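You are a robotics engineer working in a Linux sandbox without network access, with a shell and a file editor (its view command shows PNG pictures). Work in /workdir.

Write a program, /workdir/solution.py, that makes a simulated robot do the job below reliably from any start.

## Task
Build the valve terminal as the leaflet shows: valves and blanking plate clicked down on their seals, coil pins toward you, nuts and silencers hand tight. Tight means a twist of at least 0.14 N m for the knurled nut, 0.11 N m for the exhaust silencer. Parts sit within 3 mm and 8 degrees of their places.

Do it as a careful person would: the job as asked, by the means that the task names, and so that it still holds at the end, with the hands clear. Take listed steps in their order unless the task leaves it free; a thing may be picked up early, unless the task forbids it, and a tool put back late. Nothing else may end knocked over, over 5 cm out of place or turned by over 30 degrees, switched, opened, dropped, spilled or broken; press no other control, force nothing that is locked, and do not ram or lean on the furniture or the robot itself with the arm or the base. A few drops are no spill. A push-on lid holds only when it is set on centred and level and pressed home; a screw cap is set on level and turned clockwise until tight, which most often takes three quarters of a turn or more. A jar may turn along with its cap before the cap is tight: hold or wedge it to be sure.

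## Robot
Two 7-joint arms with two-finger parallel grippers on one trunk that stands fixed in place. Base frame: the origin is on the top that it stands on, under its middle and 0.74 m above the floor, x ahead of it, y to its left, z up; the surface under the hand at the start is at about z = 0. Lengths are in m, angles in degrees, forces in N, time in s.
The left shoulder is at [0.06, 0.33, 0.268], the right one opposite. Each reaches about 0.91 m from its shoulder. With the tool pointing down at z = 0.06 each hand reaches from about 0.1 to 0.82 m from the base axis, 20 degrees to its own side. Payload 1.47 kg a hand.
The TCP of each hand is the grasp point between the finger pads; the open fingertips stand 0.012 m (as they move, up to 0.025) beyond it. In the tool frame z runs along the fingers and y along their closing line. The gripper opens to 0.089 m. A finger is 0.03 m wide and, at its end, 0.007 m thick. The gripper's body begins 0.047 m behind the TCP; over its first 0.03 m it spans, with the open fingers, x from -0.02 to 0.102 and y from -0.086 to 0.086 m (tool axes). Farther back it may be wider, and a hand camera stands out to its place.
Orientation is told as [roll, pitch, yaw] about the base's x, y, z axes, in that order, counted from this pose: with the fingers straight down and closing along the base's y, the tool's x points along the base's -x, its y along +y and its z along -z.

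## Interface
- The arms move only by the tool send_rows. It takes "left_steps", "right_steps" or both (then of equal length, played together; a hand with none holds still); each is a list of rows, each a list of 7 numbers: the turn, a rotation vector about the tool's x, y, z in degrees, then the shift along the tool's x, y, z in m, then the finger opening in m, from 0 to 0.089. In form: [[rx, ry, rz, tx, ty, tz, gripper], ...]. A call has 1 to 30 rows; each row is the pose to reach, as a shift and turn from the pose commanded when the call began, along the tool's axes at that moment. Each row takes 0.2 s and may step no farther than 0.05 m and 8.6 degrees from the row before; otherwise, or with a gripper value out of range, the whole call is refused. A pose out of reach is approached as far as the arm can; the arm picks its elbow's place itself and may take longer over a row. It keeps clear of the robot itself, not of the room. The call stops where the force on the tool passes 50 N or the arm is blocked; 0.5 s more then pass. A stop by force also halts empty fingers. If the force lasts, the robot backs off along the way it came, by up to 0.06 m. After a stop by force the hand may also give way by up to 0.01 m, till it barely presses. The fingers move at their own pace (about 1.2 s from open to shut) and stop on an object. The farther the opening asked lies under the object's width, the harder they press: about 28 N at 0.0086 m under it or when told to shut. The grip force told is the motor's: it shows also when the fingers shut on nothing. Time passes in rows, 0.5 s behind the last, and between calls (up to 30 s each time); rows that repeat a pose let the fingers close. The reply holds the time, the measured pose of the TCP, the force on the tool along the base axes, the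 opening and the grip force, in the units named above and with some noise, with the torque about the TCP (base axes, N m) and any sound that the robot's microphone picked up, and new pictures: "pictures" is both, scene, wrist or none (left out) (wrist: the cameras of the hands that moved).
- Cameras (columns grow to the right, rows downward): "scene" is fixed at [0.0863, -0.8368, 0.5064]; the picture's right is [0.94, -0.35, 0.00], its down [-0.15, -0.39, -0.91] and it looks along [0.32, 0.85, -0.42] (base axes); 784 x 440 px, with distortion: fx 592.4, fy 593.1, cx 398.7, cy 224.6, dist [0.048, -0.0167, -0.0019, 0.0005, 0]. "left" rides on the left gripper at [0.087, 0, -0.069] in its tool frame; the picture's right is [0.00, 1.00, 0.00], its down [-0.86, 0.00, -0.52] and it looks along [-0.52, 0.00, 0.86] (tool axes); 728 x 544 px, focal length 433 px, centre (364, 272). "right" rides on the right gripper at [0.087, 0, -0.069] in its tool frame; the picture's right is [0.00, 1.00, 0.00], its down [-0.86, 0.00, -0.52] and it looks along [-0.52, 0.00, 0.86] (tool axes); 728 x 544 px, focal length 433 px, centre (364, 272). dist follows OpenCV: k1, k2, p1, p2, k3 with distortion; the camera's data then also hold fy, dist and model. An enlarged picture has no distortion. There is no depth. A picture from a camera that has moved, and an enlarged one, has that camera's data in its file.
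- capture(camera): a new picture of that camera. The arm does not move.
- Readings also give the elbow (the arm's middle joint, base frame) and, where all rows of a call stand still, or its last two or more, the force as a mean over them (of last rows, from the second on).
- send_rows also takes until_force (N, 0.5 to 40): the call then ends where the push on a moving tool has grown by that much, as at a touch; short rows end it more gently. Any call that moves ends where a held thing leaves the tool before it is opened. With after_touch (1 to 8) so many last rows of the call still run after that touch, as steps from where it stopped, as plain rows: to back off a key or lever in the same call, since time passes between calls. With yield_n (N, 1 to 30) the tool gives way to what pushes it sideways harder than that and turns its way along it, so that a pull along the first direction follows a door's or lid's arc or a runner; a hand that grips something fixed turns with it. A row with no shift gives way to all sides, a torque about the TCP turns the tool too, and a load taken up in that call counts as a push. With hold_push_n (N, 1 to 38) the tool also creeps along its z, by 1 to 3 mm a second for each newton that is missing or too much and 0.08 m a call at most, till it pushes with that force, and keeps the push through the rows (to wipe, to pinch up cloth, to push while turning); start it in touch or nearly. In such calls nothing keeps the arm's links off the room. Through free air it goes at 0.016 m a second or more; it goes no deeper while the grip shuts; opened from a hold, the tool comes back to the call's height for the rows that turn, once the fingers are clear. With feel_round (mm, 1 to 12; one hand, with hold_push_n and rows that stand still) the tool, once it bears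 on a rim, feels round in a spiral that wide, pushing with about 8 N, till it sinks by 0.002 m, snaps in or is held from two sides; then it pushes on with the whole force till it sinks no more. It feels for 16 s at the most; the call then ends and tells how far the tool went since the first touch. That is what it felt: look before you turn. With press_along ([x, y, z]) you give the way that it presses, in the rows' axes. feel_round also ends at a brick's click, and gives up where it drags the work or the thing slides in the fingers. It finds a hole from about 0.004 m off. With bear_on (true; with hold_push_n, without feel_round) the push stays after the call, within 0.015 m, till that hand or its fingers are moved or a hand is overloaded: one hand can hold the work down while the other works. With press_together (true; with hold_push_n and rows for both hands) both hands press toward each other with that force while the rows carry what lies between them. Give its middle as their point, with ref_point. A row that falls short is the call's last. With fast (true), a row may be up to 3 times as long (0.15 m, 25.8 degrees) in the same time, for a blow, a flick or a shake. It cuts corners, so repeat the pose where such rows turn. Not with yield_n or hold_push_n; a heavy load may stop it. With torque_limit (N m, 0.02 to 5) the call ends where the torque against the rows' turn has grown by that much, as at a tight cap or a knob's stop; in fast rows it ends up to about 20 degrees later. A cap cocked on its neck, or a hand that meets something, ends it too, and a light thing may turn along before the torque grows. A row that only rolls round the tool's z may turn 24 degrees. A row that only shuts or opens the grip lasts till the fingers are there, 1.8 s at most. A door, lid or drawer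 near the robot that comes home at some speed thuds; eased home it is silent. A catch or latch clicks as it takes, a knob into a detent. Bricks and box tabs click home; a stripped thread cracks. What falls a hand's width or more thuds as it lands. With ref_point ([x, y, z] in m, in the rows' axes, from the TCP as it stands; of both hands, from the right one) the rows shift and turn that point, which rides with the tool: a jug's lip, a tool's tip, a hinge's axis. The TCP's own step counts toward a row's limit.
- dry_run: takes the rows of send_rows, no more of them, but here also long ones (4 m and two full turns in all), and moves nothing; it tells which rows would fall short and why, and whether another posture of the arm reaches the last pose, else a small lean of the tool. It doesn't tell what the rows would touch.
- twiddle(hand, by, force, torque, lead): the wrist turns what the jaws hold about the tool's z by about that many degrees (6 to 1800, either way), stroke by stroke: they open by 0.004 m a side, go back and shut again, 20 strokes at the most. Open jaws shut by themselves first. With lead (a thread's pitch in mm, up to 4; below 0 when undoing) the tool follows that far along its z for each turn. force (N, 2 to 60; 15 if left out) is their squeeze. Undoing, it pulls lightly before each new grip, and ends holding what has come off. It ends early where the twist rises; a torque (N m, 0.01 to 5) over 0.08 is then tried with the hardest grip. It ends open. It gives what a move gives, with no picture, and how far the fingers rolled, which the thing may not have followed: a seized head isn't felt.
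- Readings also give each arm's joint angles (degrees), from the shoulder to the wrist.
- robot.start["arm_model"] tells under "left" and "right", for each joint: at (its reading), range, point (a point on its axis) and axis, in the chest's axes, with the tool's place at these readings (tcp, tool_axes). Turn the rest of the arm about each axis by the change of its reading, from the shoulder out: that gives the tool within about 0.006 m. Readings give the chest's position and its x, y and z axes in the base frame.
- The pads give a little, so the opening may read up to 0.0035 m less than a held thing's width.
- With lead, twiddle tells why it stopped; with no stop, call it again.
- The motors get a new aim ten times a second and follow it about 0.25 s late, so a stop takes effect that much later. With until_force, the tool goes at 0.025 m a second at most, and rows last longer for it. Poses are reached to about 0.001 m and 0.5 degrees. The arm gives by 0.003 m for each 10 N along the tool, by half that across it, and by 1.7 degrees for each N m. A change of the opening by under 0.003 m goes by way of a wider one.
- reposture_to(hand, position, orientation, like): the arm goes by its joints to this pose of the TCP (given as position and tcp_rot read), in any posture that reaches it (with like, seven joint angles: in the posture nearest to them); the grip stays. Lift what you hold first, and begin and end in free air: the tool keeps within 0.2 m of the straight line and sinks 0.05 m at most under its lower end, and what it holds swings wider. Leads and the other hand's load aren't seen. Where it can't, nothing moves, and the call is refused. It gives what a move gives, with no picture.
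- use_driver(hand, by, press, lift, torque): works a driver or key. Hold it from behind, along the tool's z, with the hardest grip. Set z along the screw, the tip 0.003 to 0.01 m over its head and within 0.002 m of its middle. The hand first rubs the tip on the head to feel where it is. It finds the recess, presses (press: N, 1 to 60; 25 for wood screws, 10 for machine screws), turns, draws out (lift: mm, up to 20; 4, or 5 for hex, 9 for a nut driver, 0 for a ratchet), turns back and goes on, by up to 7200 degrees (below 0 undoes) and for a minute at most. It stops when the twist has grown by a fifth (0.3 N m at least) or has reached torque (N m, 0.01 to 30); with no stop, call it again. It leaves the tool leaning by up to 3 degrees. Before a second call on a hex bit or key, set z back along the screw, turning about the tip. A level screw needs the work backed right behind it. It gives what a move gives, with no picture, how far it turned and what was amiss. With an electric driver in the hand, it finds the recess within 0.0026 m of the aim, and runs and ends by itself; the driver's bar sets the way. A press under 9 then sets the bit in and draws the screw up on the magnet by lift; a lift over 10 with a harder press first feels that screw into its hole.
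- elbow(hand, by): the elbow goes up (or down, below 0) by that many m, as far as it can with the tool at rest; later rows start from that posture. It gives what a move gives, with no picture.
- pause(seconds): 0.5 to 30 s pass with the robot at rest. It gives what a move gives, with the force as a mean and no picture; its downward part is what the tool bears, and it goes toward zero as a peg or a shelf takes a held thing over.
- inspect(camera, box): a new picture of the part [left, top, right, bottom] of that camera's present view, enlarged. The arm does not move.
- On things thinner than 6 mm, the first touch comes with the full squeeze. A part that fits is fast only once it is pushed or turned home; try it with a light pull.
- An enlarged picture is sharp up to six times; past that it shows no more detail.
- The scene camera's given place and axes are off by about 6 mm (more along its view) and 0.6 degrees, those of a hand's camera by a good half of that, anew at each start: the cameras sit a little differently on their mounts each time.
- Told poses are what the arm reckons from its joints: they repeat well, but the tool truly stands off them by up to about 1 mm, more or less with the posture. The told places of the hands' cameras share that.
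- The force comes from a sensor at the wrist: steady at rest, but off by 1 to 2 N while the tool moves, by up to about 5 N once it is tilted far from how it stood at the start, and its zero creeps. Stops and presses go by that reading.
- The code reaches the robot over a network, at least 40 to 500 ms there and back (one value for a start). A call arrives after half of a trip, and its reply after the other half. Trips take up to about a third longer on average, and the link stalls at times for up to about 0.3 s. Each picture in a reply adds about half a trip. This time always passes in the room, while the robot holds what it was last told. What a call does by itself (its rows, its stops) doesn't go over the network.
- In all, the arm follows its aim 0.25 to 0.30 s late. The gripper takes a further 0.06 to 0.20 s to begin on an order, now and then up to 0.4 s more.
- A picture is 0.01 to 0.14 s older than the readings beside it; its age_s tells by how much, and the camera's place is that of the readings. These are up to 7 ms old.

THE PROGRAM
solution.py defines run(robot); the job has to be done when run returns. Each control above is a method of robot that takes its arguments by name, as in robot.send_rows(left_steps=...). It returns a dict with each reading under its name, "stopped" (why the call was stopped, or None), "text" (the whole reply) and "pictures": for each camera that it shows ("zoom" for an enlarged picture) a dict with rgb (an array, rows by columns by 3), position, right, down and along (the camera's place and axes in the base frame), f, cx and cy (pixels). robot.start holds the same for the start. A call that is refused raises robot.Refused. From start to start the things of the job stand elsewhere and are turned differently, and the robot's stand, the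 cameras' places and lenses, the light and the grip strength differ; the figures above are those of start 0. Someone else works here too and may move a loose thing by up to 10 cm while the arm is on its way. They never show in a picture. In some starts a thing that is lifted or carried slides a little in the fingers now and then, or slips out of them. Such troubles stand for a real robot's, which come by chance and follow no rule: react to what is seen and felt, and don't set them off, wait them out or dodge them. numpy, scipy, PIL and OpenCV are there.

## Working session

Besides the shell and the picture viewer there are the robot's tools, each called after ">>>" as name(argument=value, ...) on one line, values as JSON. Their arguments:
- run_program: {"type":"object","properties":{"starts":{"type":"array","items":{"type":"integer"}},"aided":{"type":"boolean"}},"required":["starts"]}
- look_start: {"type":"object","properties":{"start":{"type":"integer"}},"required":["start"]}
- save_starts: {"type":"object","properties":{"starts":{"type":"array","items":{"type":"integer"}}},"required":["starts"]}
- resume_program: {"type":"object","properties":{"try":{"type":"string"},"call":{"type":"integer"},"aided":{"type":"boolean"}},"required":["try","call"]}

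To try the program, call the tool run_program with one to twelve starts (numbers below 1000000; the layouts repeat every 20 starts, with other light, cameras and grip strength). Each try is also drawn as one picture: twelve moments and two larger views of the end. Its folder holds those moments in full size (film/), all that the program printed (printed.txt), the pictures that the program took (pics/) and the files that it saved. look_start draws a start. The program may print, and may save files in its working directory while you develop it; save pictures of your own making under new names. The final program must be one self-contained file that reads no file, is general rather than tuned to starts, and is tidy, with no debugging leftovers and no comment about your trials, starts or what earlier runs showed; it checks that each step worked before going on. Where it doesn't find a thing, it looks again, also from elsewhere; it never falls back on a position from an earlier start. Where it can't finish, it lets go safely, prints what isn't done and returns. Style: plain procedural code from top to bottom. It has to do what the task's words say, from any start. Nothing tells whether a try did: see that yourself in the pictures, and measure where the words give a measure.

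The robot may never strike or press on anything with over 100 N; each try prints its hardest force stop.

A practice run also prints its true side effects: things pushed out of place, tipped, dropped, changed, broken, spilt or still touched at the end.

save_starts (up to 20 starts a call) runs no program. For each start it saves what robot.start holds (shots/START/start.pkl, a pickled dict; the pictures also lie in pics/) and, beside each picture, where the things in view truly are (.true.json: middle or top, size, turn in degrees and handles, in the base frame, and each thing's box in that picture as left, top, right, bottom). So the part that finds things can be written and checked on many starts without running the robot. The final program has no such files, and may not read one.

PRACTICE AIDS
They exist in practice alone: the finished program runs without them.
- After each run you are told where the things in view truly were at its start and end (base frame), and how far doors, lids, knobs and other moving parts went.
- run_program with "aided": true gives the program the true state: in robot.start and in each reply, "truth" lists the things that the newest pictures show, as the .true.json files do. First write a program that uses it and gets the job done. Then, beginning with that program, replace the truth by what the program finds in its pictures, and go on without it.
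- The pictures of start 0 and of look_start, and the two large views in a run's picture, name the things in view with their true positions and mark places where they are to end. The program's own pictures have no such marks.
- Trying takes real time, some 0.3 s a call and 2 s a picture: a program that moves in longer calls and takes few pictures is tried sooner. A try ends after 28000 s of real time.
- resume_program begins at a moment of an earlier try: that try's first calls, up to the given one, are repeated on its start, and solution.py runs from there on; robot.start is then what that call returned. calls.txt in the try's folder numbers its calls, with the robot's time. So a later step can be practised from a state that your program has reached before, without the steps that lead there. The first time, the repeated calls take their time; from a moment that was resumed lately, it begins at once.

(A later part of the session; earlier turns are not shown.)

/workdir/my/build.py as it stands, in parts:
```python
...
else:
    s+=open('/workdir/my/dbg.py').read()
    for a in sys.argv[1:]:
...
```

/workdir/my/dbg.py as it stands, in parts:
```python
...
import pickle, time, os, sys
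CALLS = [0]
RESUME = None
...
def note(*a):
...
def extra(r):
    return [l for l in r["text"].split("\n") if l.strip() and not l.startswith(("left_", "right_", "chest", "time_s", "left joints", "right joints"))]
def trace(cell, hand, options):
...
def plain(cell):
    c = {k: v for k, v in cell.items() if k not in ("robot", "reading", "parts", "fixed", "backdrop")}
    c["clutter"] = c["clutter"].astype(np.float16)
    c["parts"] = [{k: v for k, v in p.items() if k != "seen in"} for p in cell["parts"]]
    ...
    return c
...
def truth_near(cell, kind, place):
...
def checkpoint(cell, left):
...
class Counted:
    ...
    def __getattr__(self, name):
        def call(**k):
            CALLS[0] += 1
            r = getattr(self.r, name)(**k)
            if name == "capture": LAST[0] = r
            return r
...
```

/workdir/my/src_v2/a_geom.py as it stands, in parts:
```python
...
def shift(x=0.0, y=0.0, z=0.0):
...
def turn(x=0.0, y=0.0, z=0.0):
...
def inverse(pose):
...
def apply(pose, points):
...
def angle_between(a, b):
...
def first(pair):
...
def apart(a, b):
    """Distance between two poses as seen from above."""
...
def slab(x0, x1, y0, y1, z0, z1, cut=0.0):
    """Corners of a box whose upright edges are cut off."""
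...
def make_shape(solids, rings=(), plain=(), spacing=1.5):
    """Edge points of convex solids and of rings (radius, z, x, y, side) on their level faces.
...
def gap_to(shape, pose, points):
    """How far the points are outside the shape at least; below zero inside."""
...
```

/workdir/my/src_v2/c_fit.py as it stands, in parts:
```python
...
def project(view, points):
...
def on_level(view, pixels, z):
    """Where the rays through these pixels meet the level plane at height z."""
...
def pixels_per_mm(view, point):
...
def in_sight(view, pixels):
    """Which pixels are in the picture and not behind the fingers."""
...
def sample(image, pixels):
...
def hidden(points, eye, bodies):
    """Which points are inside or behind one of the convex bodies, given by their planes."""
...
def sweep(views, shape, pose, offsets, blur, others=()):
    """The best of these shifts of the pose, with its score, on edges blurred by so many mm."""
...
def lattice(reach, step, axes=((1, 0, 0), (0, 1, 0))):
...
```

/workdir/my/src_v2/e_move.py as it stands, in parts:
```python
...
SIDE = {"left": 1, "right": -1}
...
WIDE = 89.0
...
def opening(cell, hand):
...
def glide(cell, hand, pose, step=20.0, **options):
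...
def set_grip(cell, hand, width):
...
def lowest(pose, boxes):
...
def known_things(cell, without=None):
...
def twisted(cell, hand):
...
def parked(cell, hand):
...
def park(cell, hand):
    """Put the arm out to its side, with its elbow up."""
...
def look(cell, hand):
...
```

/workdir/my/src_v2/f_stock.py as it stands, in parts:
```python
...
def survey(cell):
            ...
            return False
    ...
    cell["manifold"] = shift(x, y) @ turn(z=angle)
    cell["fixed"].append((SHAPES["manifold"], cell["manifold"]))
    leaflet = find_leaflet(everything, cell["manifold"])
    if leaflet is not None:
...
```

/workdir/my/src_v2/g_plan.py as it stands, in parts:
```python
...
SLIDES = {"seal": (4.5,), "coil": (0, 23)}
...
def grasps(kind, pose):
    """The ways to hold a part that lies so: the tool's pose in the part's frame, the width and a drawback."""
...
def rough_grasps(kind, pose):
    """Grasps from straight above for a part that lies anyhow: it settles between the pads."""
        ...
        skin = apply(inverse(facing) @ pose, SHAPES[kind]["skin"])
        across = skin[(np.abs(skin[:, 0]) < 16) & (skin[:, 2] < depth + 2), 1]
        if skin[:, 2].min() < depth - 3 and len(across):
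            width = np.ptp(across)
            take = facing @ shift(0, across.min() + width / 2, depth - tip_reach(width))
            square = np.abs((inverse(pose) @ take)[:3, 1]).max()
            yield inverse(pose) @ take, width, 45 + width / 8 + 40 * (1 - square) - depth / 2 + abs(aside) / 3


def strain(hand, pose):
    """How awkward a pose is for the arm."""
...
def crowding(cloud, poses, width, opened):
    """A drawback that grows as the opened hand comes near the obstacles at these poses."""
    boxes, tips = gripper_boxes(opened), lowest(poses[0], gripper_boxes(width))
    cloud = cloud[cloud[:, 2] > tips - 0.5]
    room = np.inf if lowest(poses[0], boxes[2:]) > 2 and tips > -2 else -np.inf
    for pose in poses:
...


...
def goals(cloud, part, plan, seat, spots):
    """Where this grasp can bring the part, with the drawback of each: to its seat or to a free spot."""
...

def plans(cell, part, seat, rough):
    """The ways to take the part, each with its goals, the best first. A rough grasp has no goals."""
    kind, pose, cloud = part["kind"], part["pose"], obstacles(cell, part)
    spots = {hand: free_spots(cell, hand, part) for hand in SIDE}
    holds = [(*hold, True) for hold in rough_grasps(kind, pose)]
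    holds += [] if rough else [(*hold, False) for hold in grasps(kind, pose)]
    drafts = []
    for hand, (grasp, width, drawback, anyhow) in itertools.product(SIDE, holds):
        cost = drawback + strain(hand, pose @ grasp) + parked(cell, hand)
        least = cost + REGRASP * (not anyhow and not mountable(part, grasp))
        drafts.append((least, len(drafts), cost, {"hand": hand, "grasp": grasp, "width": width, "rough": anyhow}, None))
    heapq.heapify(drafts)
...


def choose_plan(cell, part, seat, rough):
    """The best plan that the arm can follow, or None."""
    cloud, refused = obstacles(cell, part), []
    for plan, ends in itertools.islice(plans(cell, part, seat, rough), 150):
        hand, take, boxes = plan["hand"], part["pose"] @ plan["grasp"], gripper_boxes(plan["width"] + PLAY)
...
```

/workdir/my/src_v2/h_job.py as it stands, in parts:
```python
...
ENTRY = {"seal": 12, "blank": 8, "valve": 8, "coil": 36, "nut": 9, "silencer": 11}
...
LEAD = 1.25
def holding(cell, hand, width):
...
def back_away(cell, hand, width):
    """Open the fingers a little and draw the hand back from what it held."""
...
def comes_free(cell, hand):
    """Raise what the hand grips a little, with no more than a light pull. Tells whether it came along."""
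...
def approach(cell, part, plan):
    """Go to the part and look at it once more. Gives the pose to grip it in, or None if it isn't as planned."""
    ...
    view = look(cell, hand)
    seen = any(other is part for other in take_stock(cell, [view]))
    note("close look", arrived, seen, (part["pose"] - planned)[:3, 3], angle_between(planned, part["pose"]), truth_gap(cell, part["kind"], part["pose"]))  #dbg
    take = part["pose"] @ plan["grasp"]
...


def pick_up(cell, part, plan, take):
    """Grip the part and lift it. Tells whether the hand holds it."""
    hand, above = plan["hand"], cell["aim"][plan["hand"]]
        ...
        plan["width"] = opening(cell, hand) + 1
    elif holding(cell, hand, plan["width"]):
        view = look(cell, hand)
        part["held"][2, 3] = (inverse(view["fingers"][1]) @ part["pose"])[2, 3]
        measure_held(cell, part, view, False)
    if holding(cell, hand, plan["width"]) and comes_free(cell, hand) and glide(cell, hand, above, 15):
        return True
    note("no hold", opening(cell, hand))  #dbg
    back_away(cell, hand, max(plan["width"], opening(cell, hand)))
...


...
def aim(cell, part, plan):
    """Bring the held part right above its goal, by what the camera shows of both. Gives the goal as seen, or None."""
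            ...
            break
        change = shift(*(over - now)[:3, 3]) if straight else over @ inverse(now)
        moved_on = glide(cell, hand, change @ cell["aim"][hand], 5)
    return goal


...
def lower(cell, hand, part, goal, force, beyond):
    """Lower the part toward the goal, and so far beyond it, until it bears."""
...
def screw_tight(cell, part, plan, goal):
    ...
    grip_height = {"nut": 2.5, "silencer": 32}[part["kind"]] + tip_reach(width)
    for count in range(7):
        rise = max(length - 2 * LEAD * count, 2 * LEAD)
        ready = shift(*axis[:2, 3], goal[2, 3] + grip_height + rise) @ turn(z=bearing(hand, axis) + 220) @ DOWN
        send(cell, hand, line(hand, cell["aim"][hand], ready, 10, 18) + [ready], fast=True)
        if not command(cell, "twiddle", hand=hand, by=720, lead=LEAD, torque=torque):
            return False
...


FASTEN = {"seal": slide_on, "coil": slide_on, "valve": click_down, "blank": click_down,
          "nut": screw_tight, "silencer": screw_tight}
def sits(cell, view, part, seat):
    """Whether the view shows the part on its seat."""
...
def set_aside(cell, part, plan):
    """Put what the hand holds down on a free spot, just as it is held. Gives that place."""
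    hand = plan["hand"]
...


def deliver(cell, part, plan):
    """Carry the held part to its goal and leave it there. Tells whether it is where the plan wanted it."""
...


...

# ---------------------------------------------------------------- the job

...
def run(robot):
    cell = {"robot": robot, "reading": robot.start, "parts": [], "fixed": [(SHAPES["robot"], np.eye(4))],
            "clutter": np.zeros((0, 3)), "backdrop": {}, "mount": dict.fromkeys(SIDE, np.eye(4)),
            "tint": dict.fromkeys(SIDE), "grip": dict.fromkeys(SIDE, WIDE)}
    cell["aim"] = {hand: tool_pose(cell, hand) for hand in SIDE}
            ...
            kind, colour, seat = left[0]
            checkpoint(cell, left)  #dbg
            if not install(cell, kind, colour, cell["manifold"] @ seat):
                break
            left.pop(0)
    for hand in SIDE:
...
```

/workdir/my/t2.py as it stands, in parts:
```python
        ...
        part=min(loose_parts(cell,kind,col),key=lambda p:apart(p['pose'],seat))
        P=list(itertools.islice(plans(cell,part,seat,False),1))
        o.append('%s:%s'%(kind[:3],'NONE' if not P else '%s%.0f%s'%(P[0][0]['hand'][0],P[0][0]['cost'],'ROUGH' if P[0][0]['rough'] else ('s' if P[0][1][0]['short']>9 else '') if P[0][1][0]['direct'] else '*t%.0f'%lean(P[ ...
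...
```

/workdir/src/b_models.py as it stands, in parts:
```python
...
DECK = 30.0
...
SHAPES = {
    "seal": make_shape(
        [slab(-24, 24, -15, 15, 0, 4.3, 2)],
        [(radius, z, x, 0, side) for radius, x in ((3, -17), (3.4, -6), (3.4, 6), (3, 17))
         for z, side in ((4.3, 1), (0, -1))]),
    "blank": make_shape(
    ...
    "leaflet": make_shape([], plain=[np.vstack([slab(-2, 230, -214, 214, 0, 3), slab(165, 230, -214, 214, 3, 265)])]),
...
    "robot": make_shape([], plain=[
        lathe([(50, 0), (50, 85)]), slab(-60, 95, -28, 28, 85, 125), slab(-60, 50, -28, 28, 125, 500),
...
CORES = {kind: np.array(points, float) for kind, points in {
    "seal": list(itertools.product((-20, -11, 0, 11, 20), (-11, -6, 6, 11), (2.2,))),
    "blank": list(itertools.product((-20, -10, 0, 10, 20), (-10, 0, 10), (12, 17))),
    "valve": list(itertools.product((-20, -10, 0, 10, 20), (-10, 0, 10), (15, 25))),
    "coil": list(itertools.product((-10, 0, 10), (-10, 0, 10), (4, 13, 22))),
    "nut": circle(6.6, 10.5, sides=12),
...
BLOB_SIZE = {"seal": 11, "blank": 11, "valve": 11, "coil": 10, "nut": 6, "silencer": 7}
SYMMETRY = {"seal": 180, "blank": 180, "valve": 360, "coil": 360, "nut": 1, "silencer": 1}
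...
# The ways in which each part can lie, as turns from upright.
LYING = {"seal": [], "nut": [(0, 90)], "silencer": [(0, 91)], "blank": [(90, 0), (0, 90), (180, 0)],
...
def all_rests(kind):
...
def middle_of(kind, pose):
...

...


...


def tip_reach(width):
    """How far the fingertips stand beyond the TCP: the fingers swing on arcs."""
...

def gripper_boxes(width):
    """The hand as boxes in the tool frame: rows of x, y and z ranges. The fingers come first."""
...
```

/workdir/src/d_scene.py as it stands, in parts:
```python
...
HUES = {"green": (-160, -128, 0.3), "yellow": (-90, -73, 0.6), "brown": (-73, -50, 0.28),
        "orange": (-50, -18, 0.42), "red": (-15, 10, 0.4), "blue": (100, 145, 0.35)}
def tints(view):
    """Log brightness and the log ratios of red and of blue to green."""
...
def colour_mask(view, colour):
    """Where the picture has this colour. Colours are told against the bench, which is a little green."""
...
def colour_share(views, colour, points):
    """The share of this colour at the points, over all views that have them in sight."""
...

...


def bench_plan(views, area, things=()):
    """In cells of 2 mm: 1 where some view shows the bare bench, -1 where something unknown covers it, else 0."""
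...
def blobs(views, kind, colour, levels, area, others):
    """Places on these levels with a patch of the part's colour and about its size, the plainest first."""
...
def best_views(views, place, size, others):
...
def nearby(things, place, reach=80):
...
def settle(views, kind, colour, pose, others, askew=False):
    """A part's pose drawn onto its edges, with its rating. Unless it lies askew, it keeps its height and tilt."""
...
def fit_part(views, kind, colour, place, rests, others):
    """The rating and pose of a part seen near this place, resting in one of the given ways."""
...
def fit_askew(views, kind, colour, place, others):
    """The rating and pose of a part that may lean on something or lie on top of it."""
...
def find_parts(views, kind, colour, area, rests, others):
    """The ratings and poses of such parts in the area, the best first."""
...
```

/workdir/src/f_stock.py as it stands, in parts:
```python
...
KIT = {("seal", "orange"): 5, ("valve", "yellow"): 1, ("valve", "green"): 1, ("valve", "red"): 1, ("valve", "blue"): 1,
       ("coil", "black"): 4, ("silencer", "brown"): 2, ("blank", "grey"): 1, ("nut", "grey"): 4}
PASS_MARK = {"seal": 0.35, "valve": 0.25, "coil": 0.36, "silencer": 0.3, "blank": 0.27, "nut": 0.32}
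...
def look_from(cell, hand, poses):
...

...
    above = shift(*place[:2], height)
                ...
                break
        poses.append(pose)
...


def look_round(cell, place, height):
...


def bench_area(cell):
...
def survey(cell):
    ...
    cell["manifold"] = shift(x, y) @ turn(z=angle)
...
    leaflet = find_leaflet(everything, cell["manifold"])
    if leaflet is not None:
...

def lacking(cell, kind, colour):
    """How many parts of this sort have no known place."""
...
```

View /workdir/my/t.png

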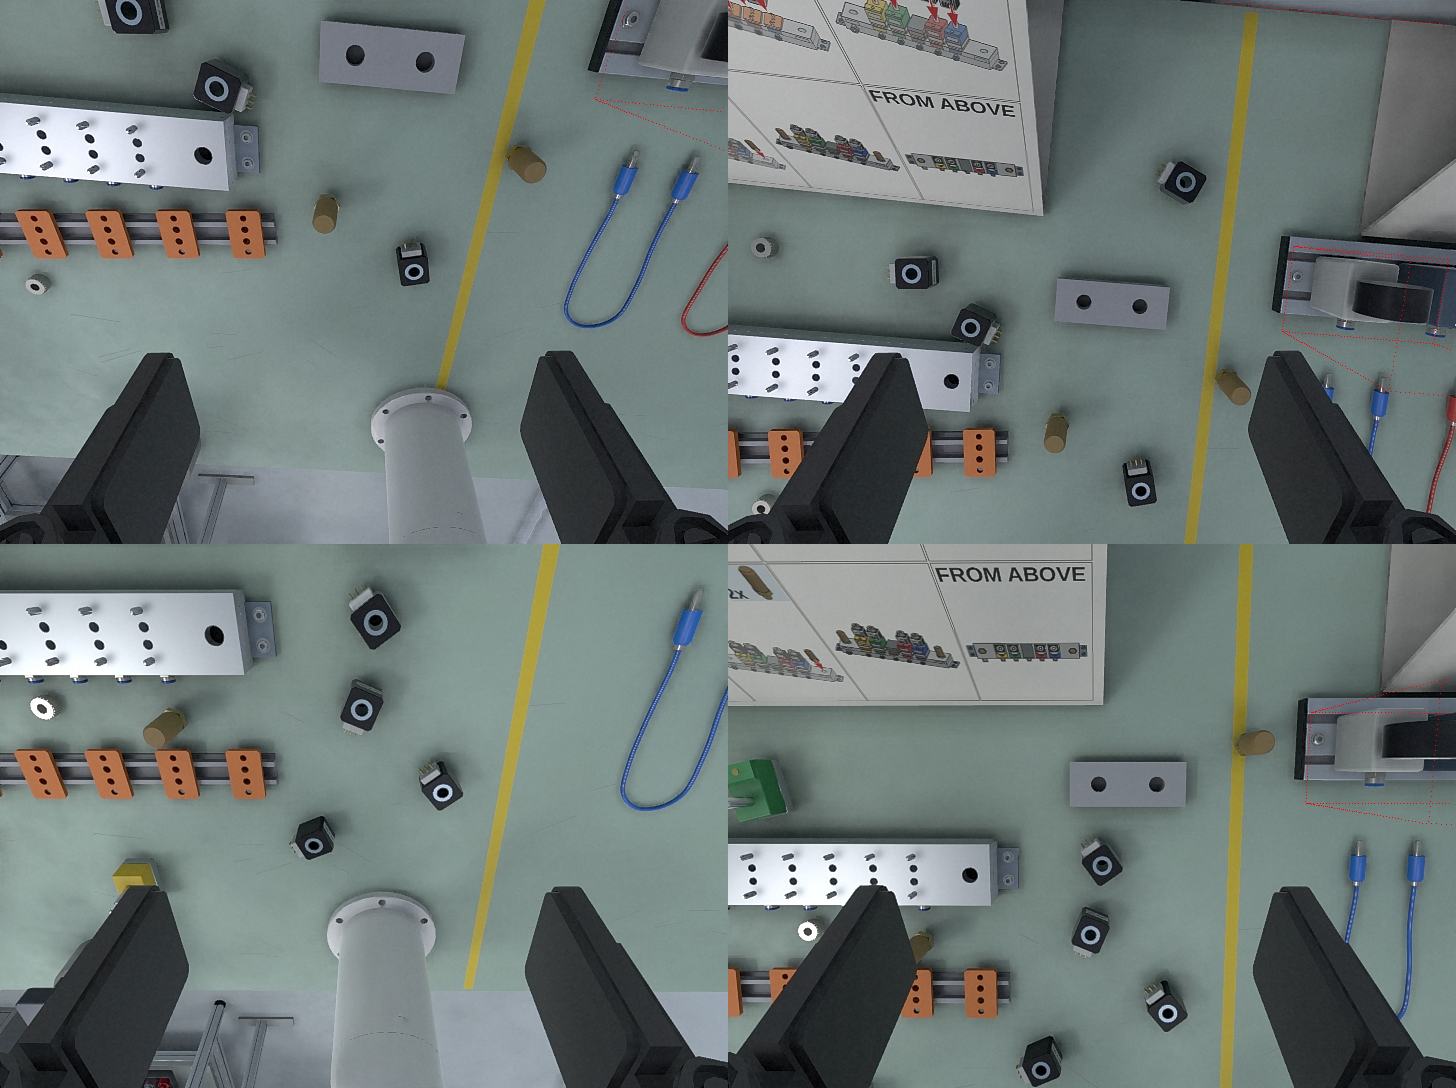

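```bash
cd /workdir; cp -r src my/src_v2; python3 - <<'E'
import re
def sub(f,a,b,n=1):
    s=open('src/'+f).read(); assert s.count(a)>=1,(f,a); assert n!=1 or s.count(a)==1,(f,a); open('src/'+f,'w').write(s.replace(a,b))
sub('b_models.py','''    "robot": make_shape(''','''    "room": make_shape([], plain=[slab(355, 385, -700, 700, 0, 450), slab(75, 155, -640, -445, 0, 135),
                                  slab(155, 355, -700, -490, 0, 265)]),
    "robot": make_shape(''')
sub('b_models.py','''SYMMETRY = {"seal": 180, "blank": 180, "valve": 360, "coil": 360, "nut": 1, "silencer": 1}
''','''SYMMETRY = {"seal": 180, "blank": 180, "valve": 360, "coil": 360, "nut": 1, "silencer": 1}
# The thickness of the parts that are the same either way up.
REVERSIBLE = {"seal": 4.3, "nut": 11.0}
''')
sub('b_models.py','''def tip_reach(width):''','''def twin(kind, pose, like):
    """Of the poses that the part's symmetry makes the same, the one that is turned least from another."""
    flips = [np.eye(4)] + ([shift(z=REVERSIBLE[kind]) @ turn(x=180)] if kind in REVERSIBLE else [])
    return min((pose @ flip @ turn(z=angle) for flip in flips for angle in range(0, 360, SYMMETRY[kind])),
               key=lambda other: angle_between(other, like))


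def in_line(kind, pose, seat, height):
    """Whether a part in this pose lines up with the seat, at most so high above it."""
    pose = twin(kind, pose, seat)
    return apart(pose, seat) < 2.2 and angle_between(pose, seat) < 5.5 and -3 < (pose - seat)[2, 3] < height


def tip_reach(width):''')
E
cat > /tmp/f_tail.py <<'E'
def lacking(cell, kind, colour):
    """How many parts of this sort have no known place."""
    return KIT[kind, colour] - sum((part["kind"], part["colour"]) == (kind, colour) for part in cell["parts"])


def loose_parts(cell, kind, colour):
    return [part for part in cell["parts"] if (part["kind"], part["colour"], part["mounted"]) == (kind, colour, False)]


def remember(cell, kind, colour, pose):
    cell["parts"].append({"kind": kind, "colour": colour, "pose": pose, "mounted": False})
    cell["clutter"] = cell["clutter"][gap_to(SHAPES[kind], pose, cell["clutter"]) > 20]


def forget(cell, part, *places):
    """Note that the part is missing: it is to be sought round these places and where it last lay."""
    cell["parts"] = [other for other in cell["parts"] if other is not part]
    cell["missing"].append((part["kind"], part["colour"], [*places, part["pose"][:3, 3]]))


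def stands_out(cell, views, kind, colour, points):
    """Whether the views show more of the part's colour at these points than the bench has without its parts."""
    backdrop = cell["backdrop"].get((kind, colour), [])
    return colour_share(views, colour, points) > 1.3 * colour_share(backdrop, colour, points)


def newcomers(cell, views, kind, colour, rests):
    """The poses of those parts of one sort in the views whose places aren't known."""
    found = find_parts(views, kind, colour, bench_area(cell), rests, known_things(cell))
    for score, pose in found[:lacking(cell, kind, colour) + 1]: note("found" if score > PASS_MARK[kind] else "rejected", kind, colour, score, pose, stands_out(cell, views, kind, colour, apply(pose, CORES[kind])))  #dbg
    return [pose for score, pose in found if score > PASS_MARK[kind]
            and stands_out(cell, views, kind, colour, apply(pose, CORES[kind]))][:lacking(cell, kind, colour)]


def recheck(cell, views, part, share):
    """Measure a loose part anew if the views show this share of it, or forget it if it is gone."""
    kind, middle = part["kind"], middle_of(part["kind"], part["pose"])
    views = [view for view in best_views(views, middle, BLOB_SIZE[kind], known_things(cell, part))
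             if pixels_per_mm(view, middle) > 1.1]
    if not views or in_sight(views[0], project(views[0], apply(part["pose"], SHAPES[kind]["skin"]))).mean() < share:
        return
    others = nearby(known_things(cell, part), middle)
    _, pose = sweep(views, SHAPES[kind], part["pose"], lattice(8, 1), 1.0, others)
    score, pose = settle(views, kind, part["colour"], pose, others)
    if score < 0.5:
        fresh, turned = fit_part(views, kind, part["colour"], middle, [pose], others)
        score, pose = (fresh, twin(kind, turned, pose)) if fresh > 1.15 * score else (score, pose)
    note("   again" if score > PASS_MARK[kind] else "lost", kind, part["colour"], score, pose)  #dbg
    if score > PASS_MARK[kind]:
        part["pose"] = pose
    else:
        forget(cell, part)


def take_stock(cell, views, wanted=None):
    """Bring the places of the loose parts up to date; that of the wanted one even if it is partly hidden."""
    for part in cell["parts"]:
        if not part["mounted"]:
            recheck(cell, views, part, 0.45 if part is wanted else 0.8)


def picture_terminal(cell):
    """Keep views of the terminal as it stands: a grey or black part that falls on it shows only as a change."""
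    hand, poses = three_sides(cell, apply(cell["manifold"], (-20, 0, 0)), 250)
    cell["before"] = hand, poses, look_from(cell, hand, poses)
    take_stock(cell, cell["before"][2])


def changes(cell, colour):
    """New views of the terminal in which a colour counts only where the picture has changed."""
    hand, poses, earlier = cell["before"]
    views = look_from(cell, hand, poses)
    for view, old in zip(views, earlier):
        view[colour] = colour_mask(view, colour) & changed(view, old)
    return views


def suspects(cell, views, kind, colour, area, anywhere):
    """Places with a patch of the part's colour that nothing known accounts for: low on the bench, or anywhere."""
    alike = [(SHAPES[part["kind"]], part["pose"]) for part in cell["parts"] if part["colour"] == colour]
    others = alike if anywhere else known_things(cell)
    walls = [(shape, pose) for shape, pose in cell["fixed"] if shape["corners"][:, 2].max() > 100]
    return [place for place in blobs(views, kind, colour, range(4, 115 if anywhere else 30, 8), area, others)[:40]
            if stands_out(cell, views, kind, colour, place + lattice(6, 3)) or anywhere and colour not in HUES
            if not nearby(alike + walls, place, 3)]


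def examine(cell, kind, colour, place):
    """Look closely at a place, and note the part that lies there, however it lies."""
    views = look_round(cell, place, 170)
    take_stock(cell, views)
    others = known_things(cell)
    if colour in HUES:
        near = suspects(cell, views, kind, colour, (place[:2] - 80, (160, 160)), True)
        place = next((spot for spot in near if np.linalg.norm((spot - place)[:2]) < 40), place)
    score, pose = fit_part(views, kind, colour, place, all_rests(kind), others)
    note("examined", kind, place, score, pose, truth_near(cell, kind, place))  #dbg
    if score < 0.45 or nearby(others, place, 45):
        fresh, askew = fit_askew(views, kind, colour, place, others)
        note("askew", fresh, askew)  #dbg
        score, pose = (fresh, twin(kind, askew, np.eye(4))) if fresh > 1.12 * score else (score, pose)
    if score > PASS_MARK[kind]:
        remember(cell, kind, colour, pose)


def leads(cell, kind, colour, stations):
    """Places where a missing part may lie: plain sightings as they come, then the doubtful ones."""
    doubtful = []
    for number, station in enumerate(stations):
        views = look_round(cell, station, 240)
        take_stock(cell, views)
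        yield from (middle_of(kind, pose) for pose in newcomers(cell, views, kind, colour, all_rests(kind)))
        spots = suspects(cell, views, kind, colour, (station[:2] - 250, (500, 500)), colour in HUES)
        note("suspects", spots[:4])  #dbg
        doubtful += spots[:2]
        if colour in HUES:
            yield from spots[:1]
        elif number == 0 and cell["before"]:
            area = cell["manifold"][:2, 3] - 250, (500, 500)
            spots = suspects(cell, changes(cell, colour), kind, colour, area, True)
            note("changes", spots[:5])  #dbg
            yield from spots[:2]
    yield from doubtful


def search(cell, kind, colour, stations):
    """Look round these places, one after the other, until a missing part of this sort shows."""
    missing, tried = lacking(cell, kind, colour), []
    for spot in leads(cell, kind, colour, stations) if missing else ():
        if all(np.linalg.norm(spot - other) > 20 for other in tried):
            tried.append(spot)
            examine(cell, kind, colour, spot)
            if lacking(cell, kind, colour) < missing:
                return


def search_everywhere(cell, kind, colour):
    search(cell, kind, colour, apply(cell["manifold"], [
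        (0, 0, 0), (-130, 100, 0), (70, 100, 0), (70, 320, 0), (-110, 320, 0),
        (-130, -100, 0), (70, -100, 0), (70, -290, 0), (-110, -290, 0)]))
E
python3 - <<'E'
s=open('/workdir/src/f_stock.py').read()
s=s[:s.index('def lacking(')]+open('/tmp/f_tail.py').read()
s=s.replace('''def look_round(cell, place, height):
    """Views of a place from three sides."""''','''def three_sides(cell, place, height):
    """A hand, and poses for it that show a place from three sides."""''')
s=s.replace('''        poses.append(pose)
    return look_from(cell, hand, poses)
''','''        poses.append(pose)
    return hand, poses


def look_round(cell, place, height):
    return look_from(cell, *three_sides(cell, place, height))
''')
s=s.replace('''    cell["fixed"].append((SHAPES["manifold"], cell["manifold"]))
''','''    cell["fixed"] += [(SHAPES[name], cell["manifold"]) for name in ("manifold", "room")]
''')
open('/workdir/src/f_stock.py','w').write(s)
s=open('/workdir/src/d_scene.py').read()
s=s.replace('''def bench_plan(views''','''def changed(view, old):
    """Where the view differs from an older one that was taken from about the same place."""
    pixels = np.dstack(np.meshgrid(*map(np.arange, view["open"].shape[::-1])))
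    now, before = tints(view), sample(tints(old), project(old, on_level(view, pixels, DECK)))
    before += np.median((now - before)[view["open"]], axis=0)
    beyond = np.maximum(now - cv2.dilate(before, np.ones((3, 3))), cv2.erode(before, np.ones((3, 3))) - now)
    marks = cv2.morphologyEx((beyond > [0.12, 0.07, 0.07]).any(2).astype(np.uint8), cv2.MORPH_OPEN, np.ones((2, 2)))
    return cv2.morphologyEx(marks, cv2.MORPH_CLOSE, np.ones((11, 11)))


def bench_plan(views''')
open('/workdir/src/d_scene.py','w').write(s)
E
```

```text
(no output)
```

```bash
cd /workdir; python3 - <<'E'
def sub(f,a,b,n=1):
    s=open('src/'+f).read(); assert s.count(a)>=1,(f,a); assert n!=1 or s.count(a)==1,(f,a); open('src/'+f,'w').write(s.replace(a,b))
s=open('src/f_stock.py').read()
a=s.index('def picture_terminal');b=s.index('def examine(')
s=s[:a]+'''def same_sort(cell, kind, colour):
    return [(SHAPES[kind], part["pose"]) for part in cell["parts"] if (part["kind"], part["colour"]) == (kind, colour)]


def patches(cell, views, kind, colour, middle, reach, top, others):
    """Places round the middle, up to this height, where the part's colour shows apart from the other things."""
    walls = [(shape, pose) for shape, pose in cell["fixed"] if shape["corners"][:, 2].max() > 100]
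    places = blobs(views, kind, colour, range(4, top, 8), (middle[:2] - reach, (2 * reach, 2 * reach)), others)
    return [place for place in places[:40] if not nearby(others + walls, place, 3)]


def suspects(cell, views, kind, colour, middle, reach):
    """Patches of the part's colour that nothing known accounts for. Grey and black tell only on the bare bench."""
    top, others = (115, same_sort(cell, kind, colour)) if colour in HUES else (30, known_things(cell))
    return [place for place in patches(cell, views, kind, colour, middle, reach, top, others)
            if stands_out(cell, views, kind, colour, place + lattice(6, 3))]


def picture_terminal(cell):
    """Keep views of the terminal as it stands: a grey or black part that falls on it shows only as a change."""
    hand, poses = three_sides(cell, apply(cell["manifold"], (-20, 0, 0)), 250)
    cell["before"] = hand, poses, look_from(cell, hand, poses)
    take_stock(cell, cell["before"][2])


def changes(cell, kind, colour):
    """Places on and round the terminal where the part's colour has newly appeared."""
    hand, poses, earlier = cell["before"]
    views = look_from(cell, hand, poses)
    for view, old in zip(views, earlier):
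        view[colour] = colour_mask(view, colour) & changed(view, old)
    return patches(cell, views, kind, colour, cell["manifold"][:3, 3], 250, 115, same_sort(cell, kind, colour))


'''+s[b:]
open('src/f_stock.py','w').write(s)
sub('f_stock.py','''    others = known_things(cell)
    if colour in HUES:
        near = suspects(cell, views, kind, colour, (place[:2] - 80, (160, 160)), True)
        place = next((spot for spot in near if np.linalg.norm((spot - place)[:2]) < 40), place)
''','''    others = known_things(cell)
    if colour in HUES or not nearby(others, place, 25):
        near = suspects(cell, views, kind, colour, place, 80)
        place = next((spot for spot in near if np.linalg.norm((spot - place)[:2]) < 40), place)
''')
sub('f_stock.py','''(station[:2] - 250, (500, 500)), colour in HUES)''','''station, 250)''')
sub('f_stock.py','''            area = cell["manifold"][:2, 3] - 250, (500, 500)
            spots = suspects(cell, changes(cell, colour), kind, colour, area, True)
            note("changes", spots[:5])  #dbg
            yield from spots[:2]
''','''            spots = changes(cell, kind, colour); note("changes", spots[:5])  #dbg
            yield from spots[:2]  #dbg yield from changes(cell, kind, colour)[:2]
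''')
# planning
sub('g_plan.py','''        across = skin[(np.abs(skin[:, 0]) < 16) & (skin[:, 2] < depth + 2), 1]
        if skin[:, 2].min() < depth - 3 and len(across):
            width = np.ptp(across)
            take = facing @ shift(0, across.min() + width / 2, depth - tip_reach(width))
            square = np.abs((inverse(pose) @ take)[:3, 1]).max()
            yield inverse(pose) @ take, width, 45 + width / 8 + 40 * (1 - square) - depth / 2 + abs(aside) / 3
''','''        across, caught = (skin[(np.abs(skin[:, 0]) < 16) & (skin[:, 2] < depth + more), 1] for more in (2, -2))
        if len(caught):
            width = np.ptp(across)
            take = facing @ shift(0, across.min() + width / 2, depth - tip_reach(width))
            unsure = 40 * (1 - np.abs((inverse(pose) @ take)[:3, 1]).max()) + 3 * (width - np.ptp(caught))
            yield inverse(pose) @ take, width, 45 + unsure + width / 8 - depth / 2 + abs(aside) / 3
''')
sub('g_plan.py','''    boxes, tips = gripper_boxes(opened), lowest(poses[0], gripper_boxes(width))
    cloud = cloud[cloud[:, 2] > tips - 0.5]
    room = np.inf if lowest(poses[0], boxes[2:]) > 2 and tips > -2 else -np.inf''','''    boxes = np.vstack([gripper_boxes(width)[:2], gripper_boxes(opened)])
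    tips = lowest(poses[0], boxes[:2])
    cloud = cloud[cloud[:, 2] > tips - 0.5]
    room = np.inf if lowest(poses[0], boxes[4:]) > 2 and tips > -2 else -np.inf''')
sub('g_plan.py','''as the opened hand comes near''','''as the hand, open or shut on the part, comes near''')
sub('g_plan.py','''def plans(cell, part, seat, rough):
    """The ways to take the part, each with its goals, the best first. A rough grasp has no goals."""''','''def same_take(a, b):
    return np.linalg.norm((a - b)[:3, 3]) < 12 and abs(a[:3, 1] @ b[:3, 1]) > 0.93 and a[:3, 2] @ b[:3, 2] > 0.98


def plans(cell, part, seat, failed):
    """The ways to take the part, each with its goals, the best first. A rough grasp has no goals."""''')
sub('g_plan.py','''    holds = [(*hold, True) for hold in rough_grasps(kind, pose)]
    holds += [] if rough else [(*hold, False) for hold in grasps(kind, pose)]
''','''    holds = [(*hold, True) for hold in rough_grasps(kind, pose)] + [(*hold, False) for hold in grasps(kind, pose)]
''')
sub('g_plan.py','''        cost = drawback + strain(hand, pose @ grasp) + parked(cell, hand)
''','''        cost = drawback + strain(hand, pose @ grasp) + parked(cell, hand)
        cost += 3 * sum(same_take(pose @ grasp, take) for take in failed) ** 3
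''')
sub('g_plan.py','def choose_plan(cell, part, seat, rough)','def choose_plan(cell, part, seat, failed)')
sub('g_plan.py','plans(cell, part, seat, rough), 150','plans(cell, part, seat, failed), 150')
sub('g_plan.py','''{"hand": hand, "grasp": grasp, "width": width, "rough": anyhow}, None))''','''plan, None))''')
sub('g_plan.py','''        drafts.append((least''','''        plan = {"hand": hand, "grasp": grasp, "width": width, "rough": anyhow, "direct": False}
        drafts.append((least''')
# job
sub('h_job.py','''    seen = any(other is part for other in take_stock(cell, [view]))
''','''    take_stock(cell, [view], part)
    seen = any(other is part for other in cell["parts"])
''')
sub('h_job.py','''def pick_up(cell, part, plan, take):
    """Grip the part and lift it. Tells whether the hand holds it."""''','''def started(part, plan):
    """Whether the part already stands on its pins, stem or port."""
    return plan["direct"] and in_line(part["kind"], part["pose"], plan["goal"], ENTRY[part["kind"]] + 1)


def pick_up(cell, part, plan, take):
    """Grip the part and, unless it is started on its seat, lift it. Tells whether the hand holds it."""''')
sub('h_job.py','''    if holding(cell, hand, plan["width"]) and comes_free(cell, hand) and glide(cell, hand, above, 15):
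        return True
''','''    if holding(cell, hand, plan["width"]):
        if started(part, plan) or comes_free(cell, hand) and glide(cell, hand, above, 15):
            return True
''')
sub('h_job.py','''        change = shift(*(over - now)[:3, 3]) if straight else over @ inverse(now)
''','''        gain = 0.6 if attempt and apart(now, over) < 1.5 else 1.0
        change = shift(*gain * (over - now)[:3, 3]) if straight else over @ inverse(now)
''')
sub('h_job.py',''' just as it is held. Gives that place."""''',''' just as it is held."""''')
s=open('src/h_job.py').read()
a=s.index('def deliver(');b=s.index('# ---------------------------------------------------------------- the job')
s=s[:a]+'''def put_down(cell, part, plan, goal):
    lower(cell, plan["hand"], part, goal, 4, 3)
    return True


def deliver(cell, part, plan):
    """Carry the held part to its goal and leave it there. Tells whether it is where the plan wanted it."""
    hand, width, placed = plan["hand"], plan["width"], False
    place = FASTEN[part["kind"]] if plan["direct"] else put_down
    for attempt in range(0 if plan["rough"] else 3):
        goal = plan["goal"] if started(part, plan) and not attempt else aim(cell, part, plan)
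        placed = goal is not None and place(cell, part, plan, goal)
        if placed or not holding(cell, hand, width):
            break
        if not comes_free(cell, hand):
            set_grip(cell, hand, width + 7)
            break
    if not placed and holding(cell, hand, opening(cell, hand)):
        set_aside(cell, part, plan)
    back_away(cell, hand, max(width, opening(cell, hand) - 4))
    if placed and plan["direct"] and not sits(cell, look(cell, hand), part, plan["rest"]):
        return any(sits(cell, view, part, plan["rest"]) for view in look_round(cell, plan["rest"][:3, 3], 180))
    return placed


def next_move(cell, parts, seat, failed):
    """The first of these parts that can be taken, and the plan for it."""
    for hand in SIDE:
        if twisted(cell, hand):
            park(cell, hand)
    for part in parts:
        plan = choose_plan(cell, part, seat, failed)
        if plan:
            return part, plan
    return None, None


def install(cell, kind, colour, seat):
    """Fetch a part of this sort and mount it on the seat. Tells whether that worked."""
    failed = []
    for _ in range(20):
        for entry in itertools.islice(cell["missing"], 4):
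            search(cell, *entry)
        cell["missing"].clear()
        if not loose_parts(cell, kind, colour):
            search_everywhere(cell, kind, colour)
        parts = sorted(loose_parts(cell, kind, colour), key=lambda part: apart(part["pose"], seat))
        if parts and kind in SLIDES and in_line(kind, parts[0]["pose"], seat, 2.5):
            parts[0].update(pose=seat, mounted=True)
            return True
        part, plan = next_move(cell, parts, seat, failed)
        if plan is None:
            return False
        take = approach(cell, part, plan)
        held = take is not None and pick_up(cell, part, plan, take)
        if not held:
            failed.append(part["pose"] @ plan["grasp"])
        if held and deliver(cell, part, plan):
            part.update(pose=plan["rest"], mounted=plan["direct"])
            if part["mounted"]:
                return True
        elif take is not None:
            forget(cell, part, cell["aim"][plan["hand"]][:3, 3])
    return False


'''+s[b:]
open('src/h_job.py','w').write(s)
sub('h_job.py','''"clutter": np.zeros((0, 3)), "backdrop": {}, "mount": dict.fromkeys(SIDE, np.eye(4)),
            "tint": dict.fromkeys(SIDE), "grip": dict.fromkeys(SIDE, WIDE)}''','''"clutter": np.zeros((0, 3)), "backdrop": {}, "before": None, "missing": [],
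            "mount": dict.fromkeys(SIDE, np.eye(4)), "tint": dict.fromkeys(SIDE), "grip": dict.fromkeys(SIDE, WIDE)}''')
sub('h_job.py','''            checkpoint(cell, left)  #dbg
''','''            checkpoint(cell, left)  #dbg
            if colour not in HUES and not any(part["mounted"] for part in cell["parts"] if part["kind"] == kind):
                picture_terminal(cell)
''')
sub('h_job.py','''    for count in range(7):
''','''    for count, share in enumerate((1, 1, 1, 1, 1, 0.87, 0.77)):
''')
sub('h_job.py','lead=LEAD, torque=torque)','lead=LEAD, torque=share * torque)')
sub('b_models.py','slab(355, 385, -700, 700, 0, 450)','slab(355, 560, -700, 700, 0, 450)')
s=open('my/dbg.py').read()
s=s.replace('"fixed", "backdrop")','"fixed", "backdrop", "before")').replace('"left joints", "right joints"))]','"left joints", "right joints")) and "stops so far" not in l]')
s=s.replace('''            CALLS[0] += 1
''','''            CALLS[0] += 1
            if time.time() - T0 > CAP[0]: note("FAILED", "time cap"); raise RuntimeError("development time cap")
''').replace('CALLS = [0]','CALLS = [0]; CAP = [4500]')
open('my/dbg.py','w').write(s)
E
grep -E "^(43[5-9]|44[0-5]) " runs/012_start8/trace.txt | cut -c1-120; sed -i 's/plans(cell,part,seat,False)/plans(cell,part,seat,[])/' my/t2.py; python3 my/build.py; (python3 my/t2.py 1 2 3 5 6 9 > /tmp/a.txt 2>&1 &  python3 my/t2.py 10 12 13 15 17 19 > /tmp/b.txt 2>&1; wait); cat /tmp/a.txt /tmp/b.txt
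```

```text
435 852.2 left <400.7 91.7 149.9 y-110> [0.40 0.23 0.69] w 18.9 25.3 F [-0.50 0.30 -1.3] J [-23, -8, 57, 135, 8, 49, 99]
437 854.2 left <399.8 91.6 133.2 y-110> [-0.66 0.43 0.56] w 18.9 25.2 F [-0.50 0.70 -1.2] J [-23, -5, 58, 137, 5, 46, 10
439 855.6 left <401.2 91.3 133.4 y-110> [0.10 0.33 0.80] w 18.9 25.5 F [-0.60 0.50 -0.90] J [-23, -4, 58, 136, 5, 46, 10
441 856.9 left <400.0 91.9 133.2 y-110> [-0.42 0.58 0.76] w 18.9 24.9 F [-0.80 0.90 -1.0] J [-23, -5, 58, 137, 5, 46, 10
443 858.2 left <401.1 91.2 133.1 y-110> [0.17 0.17 0.61] w 18.9 25.4 F [-0.70 0.60 -1.2] J [-23, -4, 58, 136, 5, 46, 101
445 860.8 left <401.0 91.3 125.2 y-110> [0.07 0.27 7.8] w 18.9 25.1 F [0.10 0.60 -1.3] J [-23, -3, 58, 137, 3, 44, 103] 
1717 lines
found blank grey 0.32 <470.2 -361.7 0.0 y0> True
1 20 [] t 16
   sea:r1 sea:r1 sea:r4 sea:r1 sea:r1 bla:l1 val:r1 val:r1 val:l1 val:l26 coi:l2 coi:l4s coi:r2 coi:l8s nut:l1 nut:r24*t15 nut:r1 nut:r2 sil:l1 sil:l1 t 13
rejected nut grey 0.23 <541.8 -360.0 0.0 y-0> True
2 20 [] t 15
   sea:l1 sea:l1 sea:r1 sea:r2 sea:r1 bla:l1 val:r1 val:l12 val:l1 val:l1 coi:r2 coi:r31*t15 coi:l2 coi:r15 nut:l1 nut:l1 nut:l4 nut:r14 sil:l1 sil:l1 t 13
found valve blue 0.36 <181.1 225.1 0.0 y-9> True
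rejected nut grey 0.27 <536.7 -409.3 0.0 y-0> True
3 20 ['MISS blank'] t 17
   sea:r1 sea:r4 sea:r6 sea:r1 sea:l1 bla:NONE val:l2 val:l2 val:l4 val:r1 coi:l2 coi:l9 coi:l7 coi:r3s nut:l1 nut:l1 nut:l1 nut:l1 sil:r1 sil:r1 t 15
found blank grey 0.37 <558.0 331.8 0.0 y31> True
5 20 ['MISS blank'] t 15
   sea:r7 sea:r1 sea:r1 sea:r1 sea:r7 bla:NONE val:l1 val:r6 val:r14 val:r23*t15 coi:l13 coi:r9 coi:r3 coi:r6s nut:l1 nut:l1 nut:l1 nut:l1 sil:l26*t30 sil:r2 t 18
found blank grey 0.39 <562.0 196.4 0.0 y64> True
found blank grey 0.35 <522.4 -512.7 0.0 y-0> True
rejected nut grey 0.22 <482.9 -508.2 0.0 y-0> True
6 20 [] t 14
   sea:r1 sea:r1 sea:r1 sea:l1 sea:l1 bla:l1 val:l1 val:r2 val:l2 val:l1 coi:l5 coi:l56ROUGH coi:l3 coi:r3s nut:l1 nut:l1 nut:r1 nut:l1 sil:l1 sil:r1 t 13
found blank grey 0.36 <520.8 -312.1 0.0 y0> True
rejected nut grey 0.22 <537.7 -306.4 0.0 y-0> True
9 20 [] t 13
   sea:r2 sea:r1 sea:r1 sea:r1 sea:r2 bla:l1 val:l1 val:r26 val:l2 val:l3 coi:l2 coi:r3s coi:r4 coi:r3s nut:l1 nut:r2 nut:r1 nut:l1 sil:l1 sil:r24*t30 t 10
found blank grey 0.38 <326.4 419.6 0.0 y97> True
rejected nut grey 0.21 <480.5 -354.7 0.0 y-0> True
10 20 ['MISS blank'] t 14
   sea:r1 sea:l1 sea:r1 sea:r1 sea:r1 bla:NONE val:l2 val:l1 val:r5 val:r1 coi:l2 coi:l3s coi:r4 coi:r5s nut:r1 nut:r2 nut:r1 nut:r2 sil:l1 sil:r1 t 10
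found blank grey 0.40 <300.1 566.3 0.0 y84> True
found blank grey 0.38 <521.0 -213.8 0.0 y-0> True
rejected nut grey 0.23 <541.9 -210.7 0.0 y-0> True
12 20 [] t 14
   sea:l9 sea:l6 sea:l2 sea:l1 sea:l10 bla:l1 val:l4 val:l1 val:r27 val:l2 coi:l15 coi:l3s coi:l2 coi:l29 nut:l1 nut:l1 nut:r2 nut:l1 sil:l1 sil:l1 t 11
found valve yellow 0.34 <149.5 -83.3 0.0 y87> True
rejected coil black 0.33 <128.4 374.7 0.0 y41> True
found blank grey 0.40 <521.3 -513.5 0.0 y0> True
rejected nut grey 0.21 <542.4 -506.8 0.0 y-0> True
13 20 ['MISS valve'] t 17
   sea:r1 sea:r1 sea:l7 sea:l1 sea:l1 bla:l1 val:l1 val:r19 val:r2 val:r1 coi:r2 coi:r6s coi:l2 coi:r12s nut:l4 nut:l1 nut:l1 nut:l1 sil:l1 sil:r1 t 12
found blank grey 0.37 <455.8 265.4 0.0 y0> True
rejected nut grey 0.23 <427.8 -509.0 0.0 y-0> True
15 20 ['MISS blank'] t 15
   sea:l2 sea:l1 sea:l1 sea:l1 sea:l1 bla:NONE val:l2 val:r4 val:l20*t15 val:r24*t0 coi:r2 coi:l21*t15 coi:l17 coi:r3s nut:l7 nut:r2 nut:r1 nut:l28*t30 sil:l1 sil:l4 t 12
found blank grey 0.40 <459.6 540.5 0.0 y34> True
found blank grey 0.37 <520.5 -212.5 0.0 y-0> True
17 20 [] t 12
   sea:l7 sea:l3 sea:l2 sea:l8 sea:l5 bla:l1 val:l1 val:l1 val:l21 val:l2 coi:l8 coi:l3s coi:r3 coi:l12 nut:l1 nut:l1 nut:l1 nut:l3 sil:l1 sil:l1 t 13
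rejected nut grey 0.21 <541.6 -508.4 0.0 y-0> True
19 20 [] t 14
   sea:l1 sea:l1 sea:l1 sea:l1 sea:l2 bla:r1 val:r1 val:r1 val:l2 val:l1 coi:r2 coi:r9s coi:l3 coi:r13s nut:l1 nut:l1 nut:r5 nut:l14 sil:l1 sil:r1 t 10
```

```bash
cd /workdir; python3 - <<'E'
s=open('src/b_models.py').read()
s=s.replace('''slab(355, 560, -700, 700, 0, 450), slab(75, 155, -640, -445, 0, 135),
                                  slab(155, 355, -700, -490, 0, 265)]),''','''slab(355, 560, -700, 700, 0, 450), slab(155, 355, -700, -490, 0, 265),
                                  slab(76, 160, -640, -422, 0, 16), slab(90, 145, -640, -452, 16, 130)]),''')
open('src/b_models.py','w').write(s)
E
(python3 my/t2.py 1 2 3 5 6 9 > /tmp/a.txt 2>&1 &  python3 my/t2.py 10 12 13 15 17 19 > /tmp/b.txt 2>&1; wait); cat /tmp/a.txt /tmp/b.txt
```

```text
rejected blank grey 0.27 <424.4 -153.9 0.0 y0> True
1 20 [] t 12
   sea:r1 sea:r1 sea:r4 sea:r1 sea:r1 bla:l1 val:r1 val:r1 val:l1 val:l26 coi:l2 coi:l4s coi:r2 coi:l8s nut:l1 nut:r24*t15 nut:r1 nut:r2 sil:l1 sil:l1 t 11
2 20 [] t 13
   sea:l1 sea:l1 sea:r1 sea:r2 sea:r1 bla:l1 val:r1 val:l12 val:l1 val:l1 coi:r2 coi:r31*t15 coi:l2 coi:r7s nut:l1 nut:l1 nut:l4 nut:r14 sil:l1 sil:l1 t 10
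found valve blue 0.36 <181.1 225.1 0.0 y-9> True
3 20 [] t 12
   sea:r1 sea:r4 sea:r6 sea:r1 sea:l1 bla:l1 val:l2 val:l2 val:l4 val:r1 coi:l2 coi:l9 coi:l7 coi:r3s nut:l1 nut:l1 nut:l1 nut:l1 sil:r1 sil:r1 t 11
found blank grey 0.37 <558.0 331.8 0.0 y31> True
5 20 [] t 13
   sea:r7 sea:r1 sea:r1 sea:r1 sea:r7 bla:l1 val:l1 val:r6 val:r14 val:r23*t15 coi:l13 coi:r9 coi:r3 coi:r6s nut:l1 nut:l1 nut:l1 nut:l1 sil:l26*t30 sil:r2 t 15
found blank grey 0.39 <562.0 196.4 0.0 y64> True
6 20 [] t 12
   sea:r1 sea:r1 sea:r1 sea:l1 sea:l1 bla:l1 val:l1 val:r2 val:l2 val:l1 coi:l5 coi:l56ROUGH coi:l3 coi:r3s nut:l1 nut:l1 nut:r1 nut:l1 sil:l1 sil:r1 t 12
9 20 [] t 12
   sea:r2 sea:r1 sea:r1 sea:r1 sea:r2 bla:l1 val:l1 val:r26 val:l2 val:l3 coi:l2 coi:r3s coi:r4 coi:r3s nut:l1 nut:r2 nut:r1 nut:l1 sil:l1 sil:r24*t30 t 9
found blank grey 0.38 <326.4 419.6 0.0 y97> True
10 20 [] t 11
   sea:r1 sea:l1 sea:r1 sea:r1 sea:r1 bla:l1 val:l2 val:l1 val:r5 val:r1 coi:l2 coi:l3s coi:r4 coi:r5s nut:r1 nut:r2 nut:r1 nut:r2 sil:l1 sil:r1 t 8
found blank grey 0.40 <300.1 566.3 0.0 y84> True
rejected blank grey 0.25 <475.3 -5.8 0.0 y0> True
12 20 [] t 13
   sea:l9 sea:l6 sea:l2 sea:l1 sea:l10 bla:l1 val:l4 val:l1 val:r27 val:l2 coi:l15 coi:l3s coi:l2 coi:l29 nut:l1 nut:l1 nut:r2 nut:l1 sil:l1 sil:l1 t 9
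found valve yellow 0.34 <149.5 -83.3 0.0 y87> True
rejected coil black 0.33 <128.4 374.7 0.0 y41> True
13 20 ['MISS valve'] t 13
   sea:r1 sea:r1 sea:l7 sea:l1 sea:l1 bla:l1 val:l1 val:r19 val:r2 val:r1 coi:r2 coi:r6s coi:l2 coi:r12s nut:l4 nut:l1 nut:l1 nut:l1 sil:l1 sil:r1 t 10
found blank grey 0.37 <455.8 265.4 0.0 y0> True
15 20 [] t 11
   sea:l2 sea:l1 sea:l1 sea:l1 sea:l1 bla:l1 val:l2 val:r4 val:l20*t15 val:r24*t0 coi:r2 coi:l21*t15 coi:l17 coi:r3s nut:l7 nut:r2 nut:r1 nut:l28*t30 sil:l1 sil:l4 t 10
found blank grey 0.40 <459.6 540.5 0.0 y34> True
17 20 [] t 10
   sea:l7 sea:l3 sea:l2 sea:l8 sea:l5 bla:l1 val:l1 val:l1 val:l21 val:l2 coi:l8 coi:l3s coi:r3 coi:l12 nut:l1 nut:l1 nut:l1 nut:l3 sil:l1 sil:l1 t 12
19 20 [] t 13
   sea:l1 sea:l1 sea:l1 sea:l1 sea:l2 bla:r1 val:r1 val:r1 val:l2 val:l1 coi:r2 coi:r9s coi:l3 coi:r13s nut:l1 nut:l1 nut:r5 nut:l14 sil:l1 sil:r1 t 9
```

```bash
cd /workdir; python3 - <<'E'
s=open('src/f_stock.py').read()
a='''    return [pose for score, pose in found if score > PASS_MARK[kind]
            and stands_out(cell, views, kind, colour, apply(pose, CORES[kind]))][:lacking(cell, kind, colour)]
'''
b='''    poses = [pose for score, pose in found
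             if score > PASS_MARK[kind] * (1 if stands_out(cell, views, kind, colour, apply(pose, CORES[kind])) else 1.4)]
    return poses[:lacking(cell, kind, colour)]
'''
assert a in s
open('src/f_stock.py','w').write(s.replace(a,b))
E
python3 my/build.py final; python3 -m pyflakes solution.py 2>&1 | head; python3 my/build.py
```

```text
1619 lines
python3.13: No module named pyflakes
1718 lines
```

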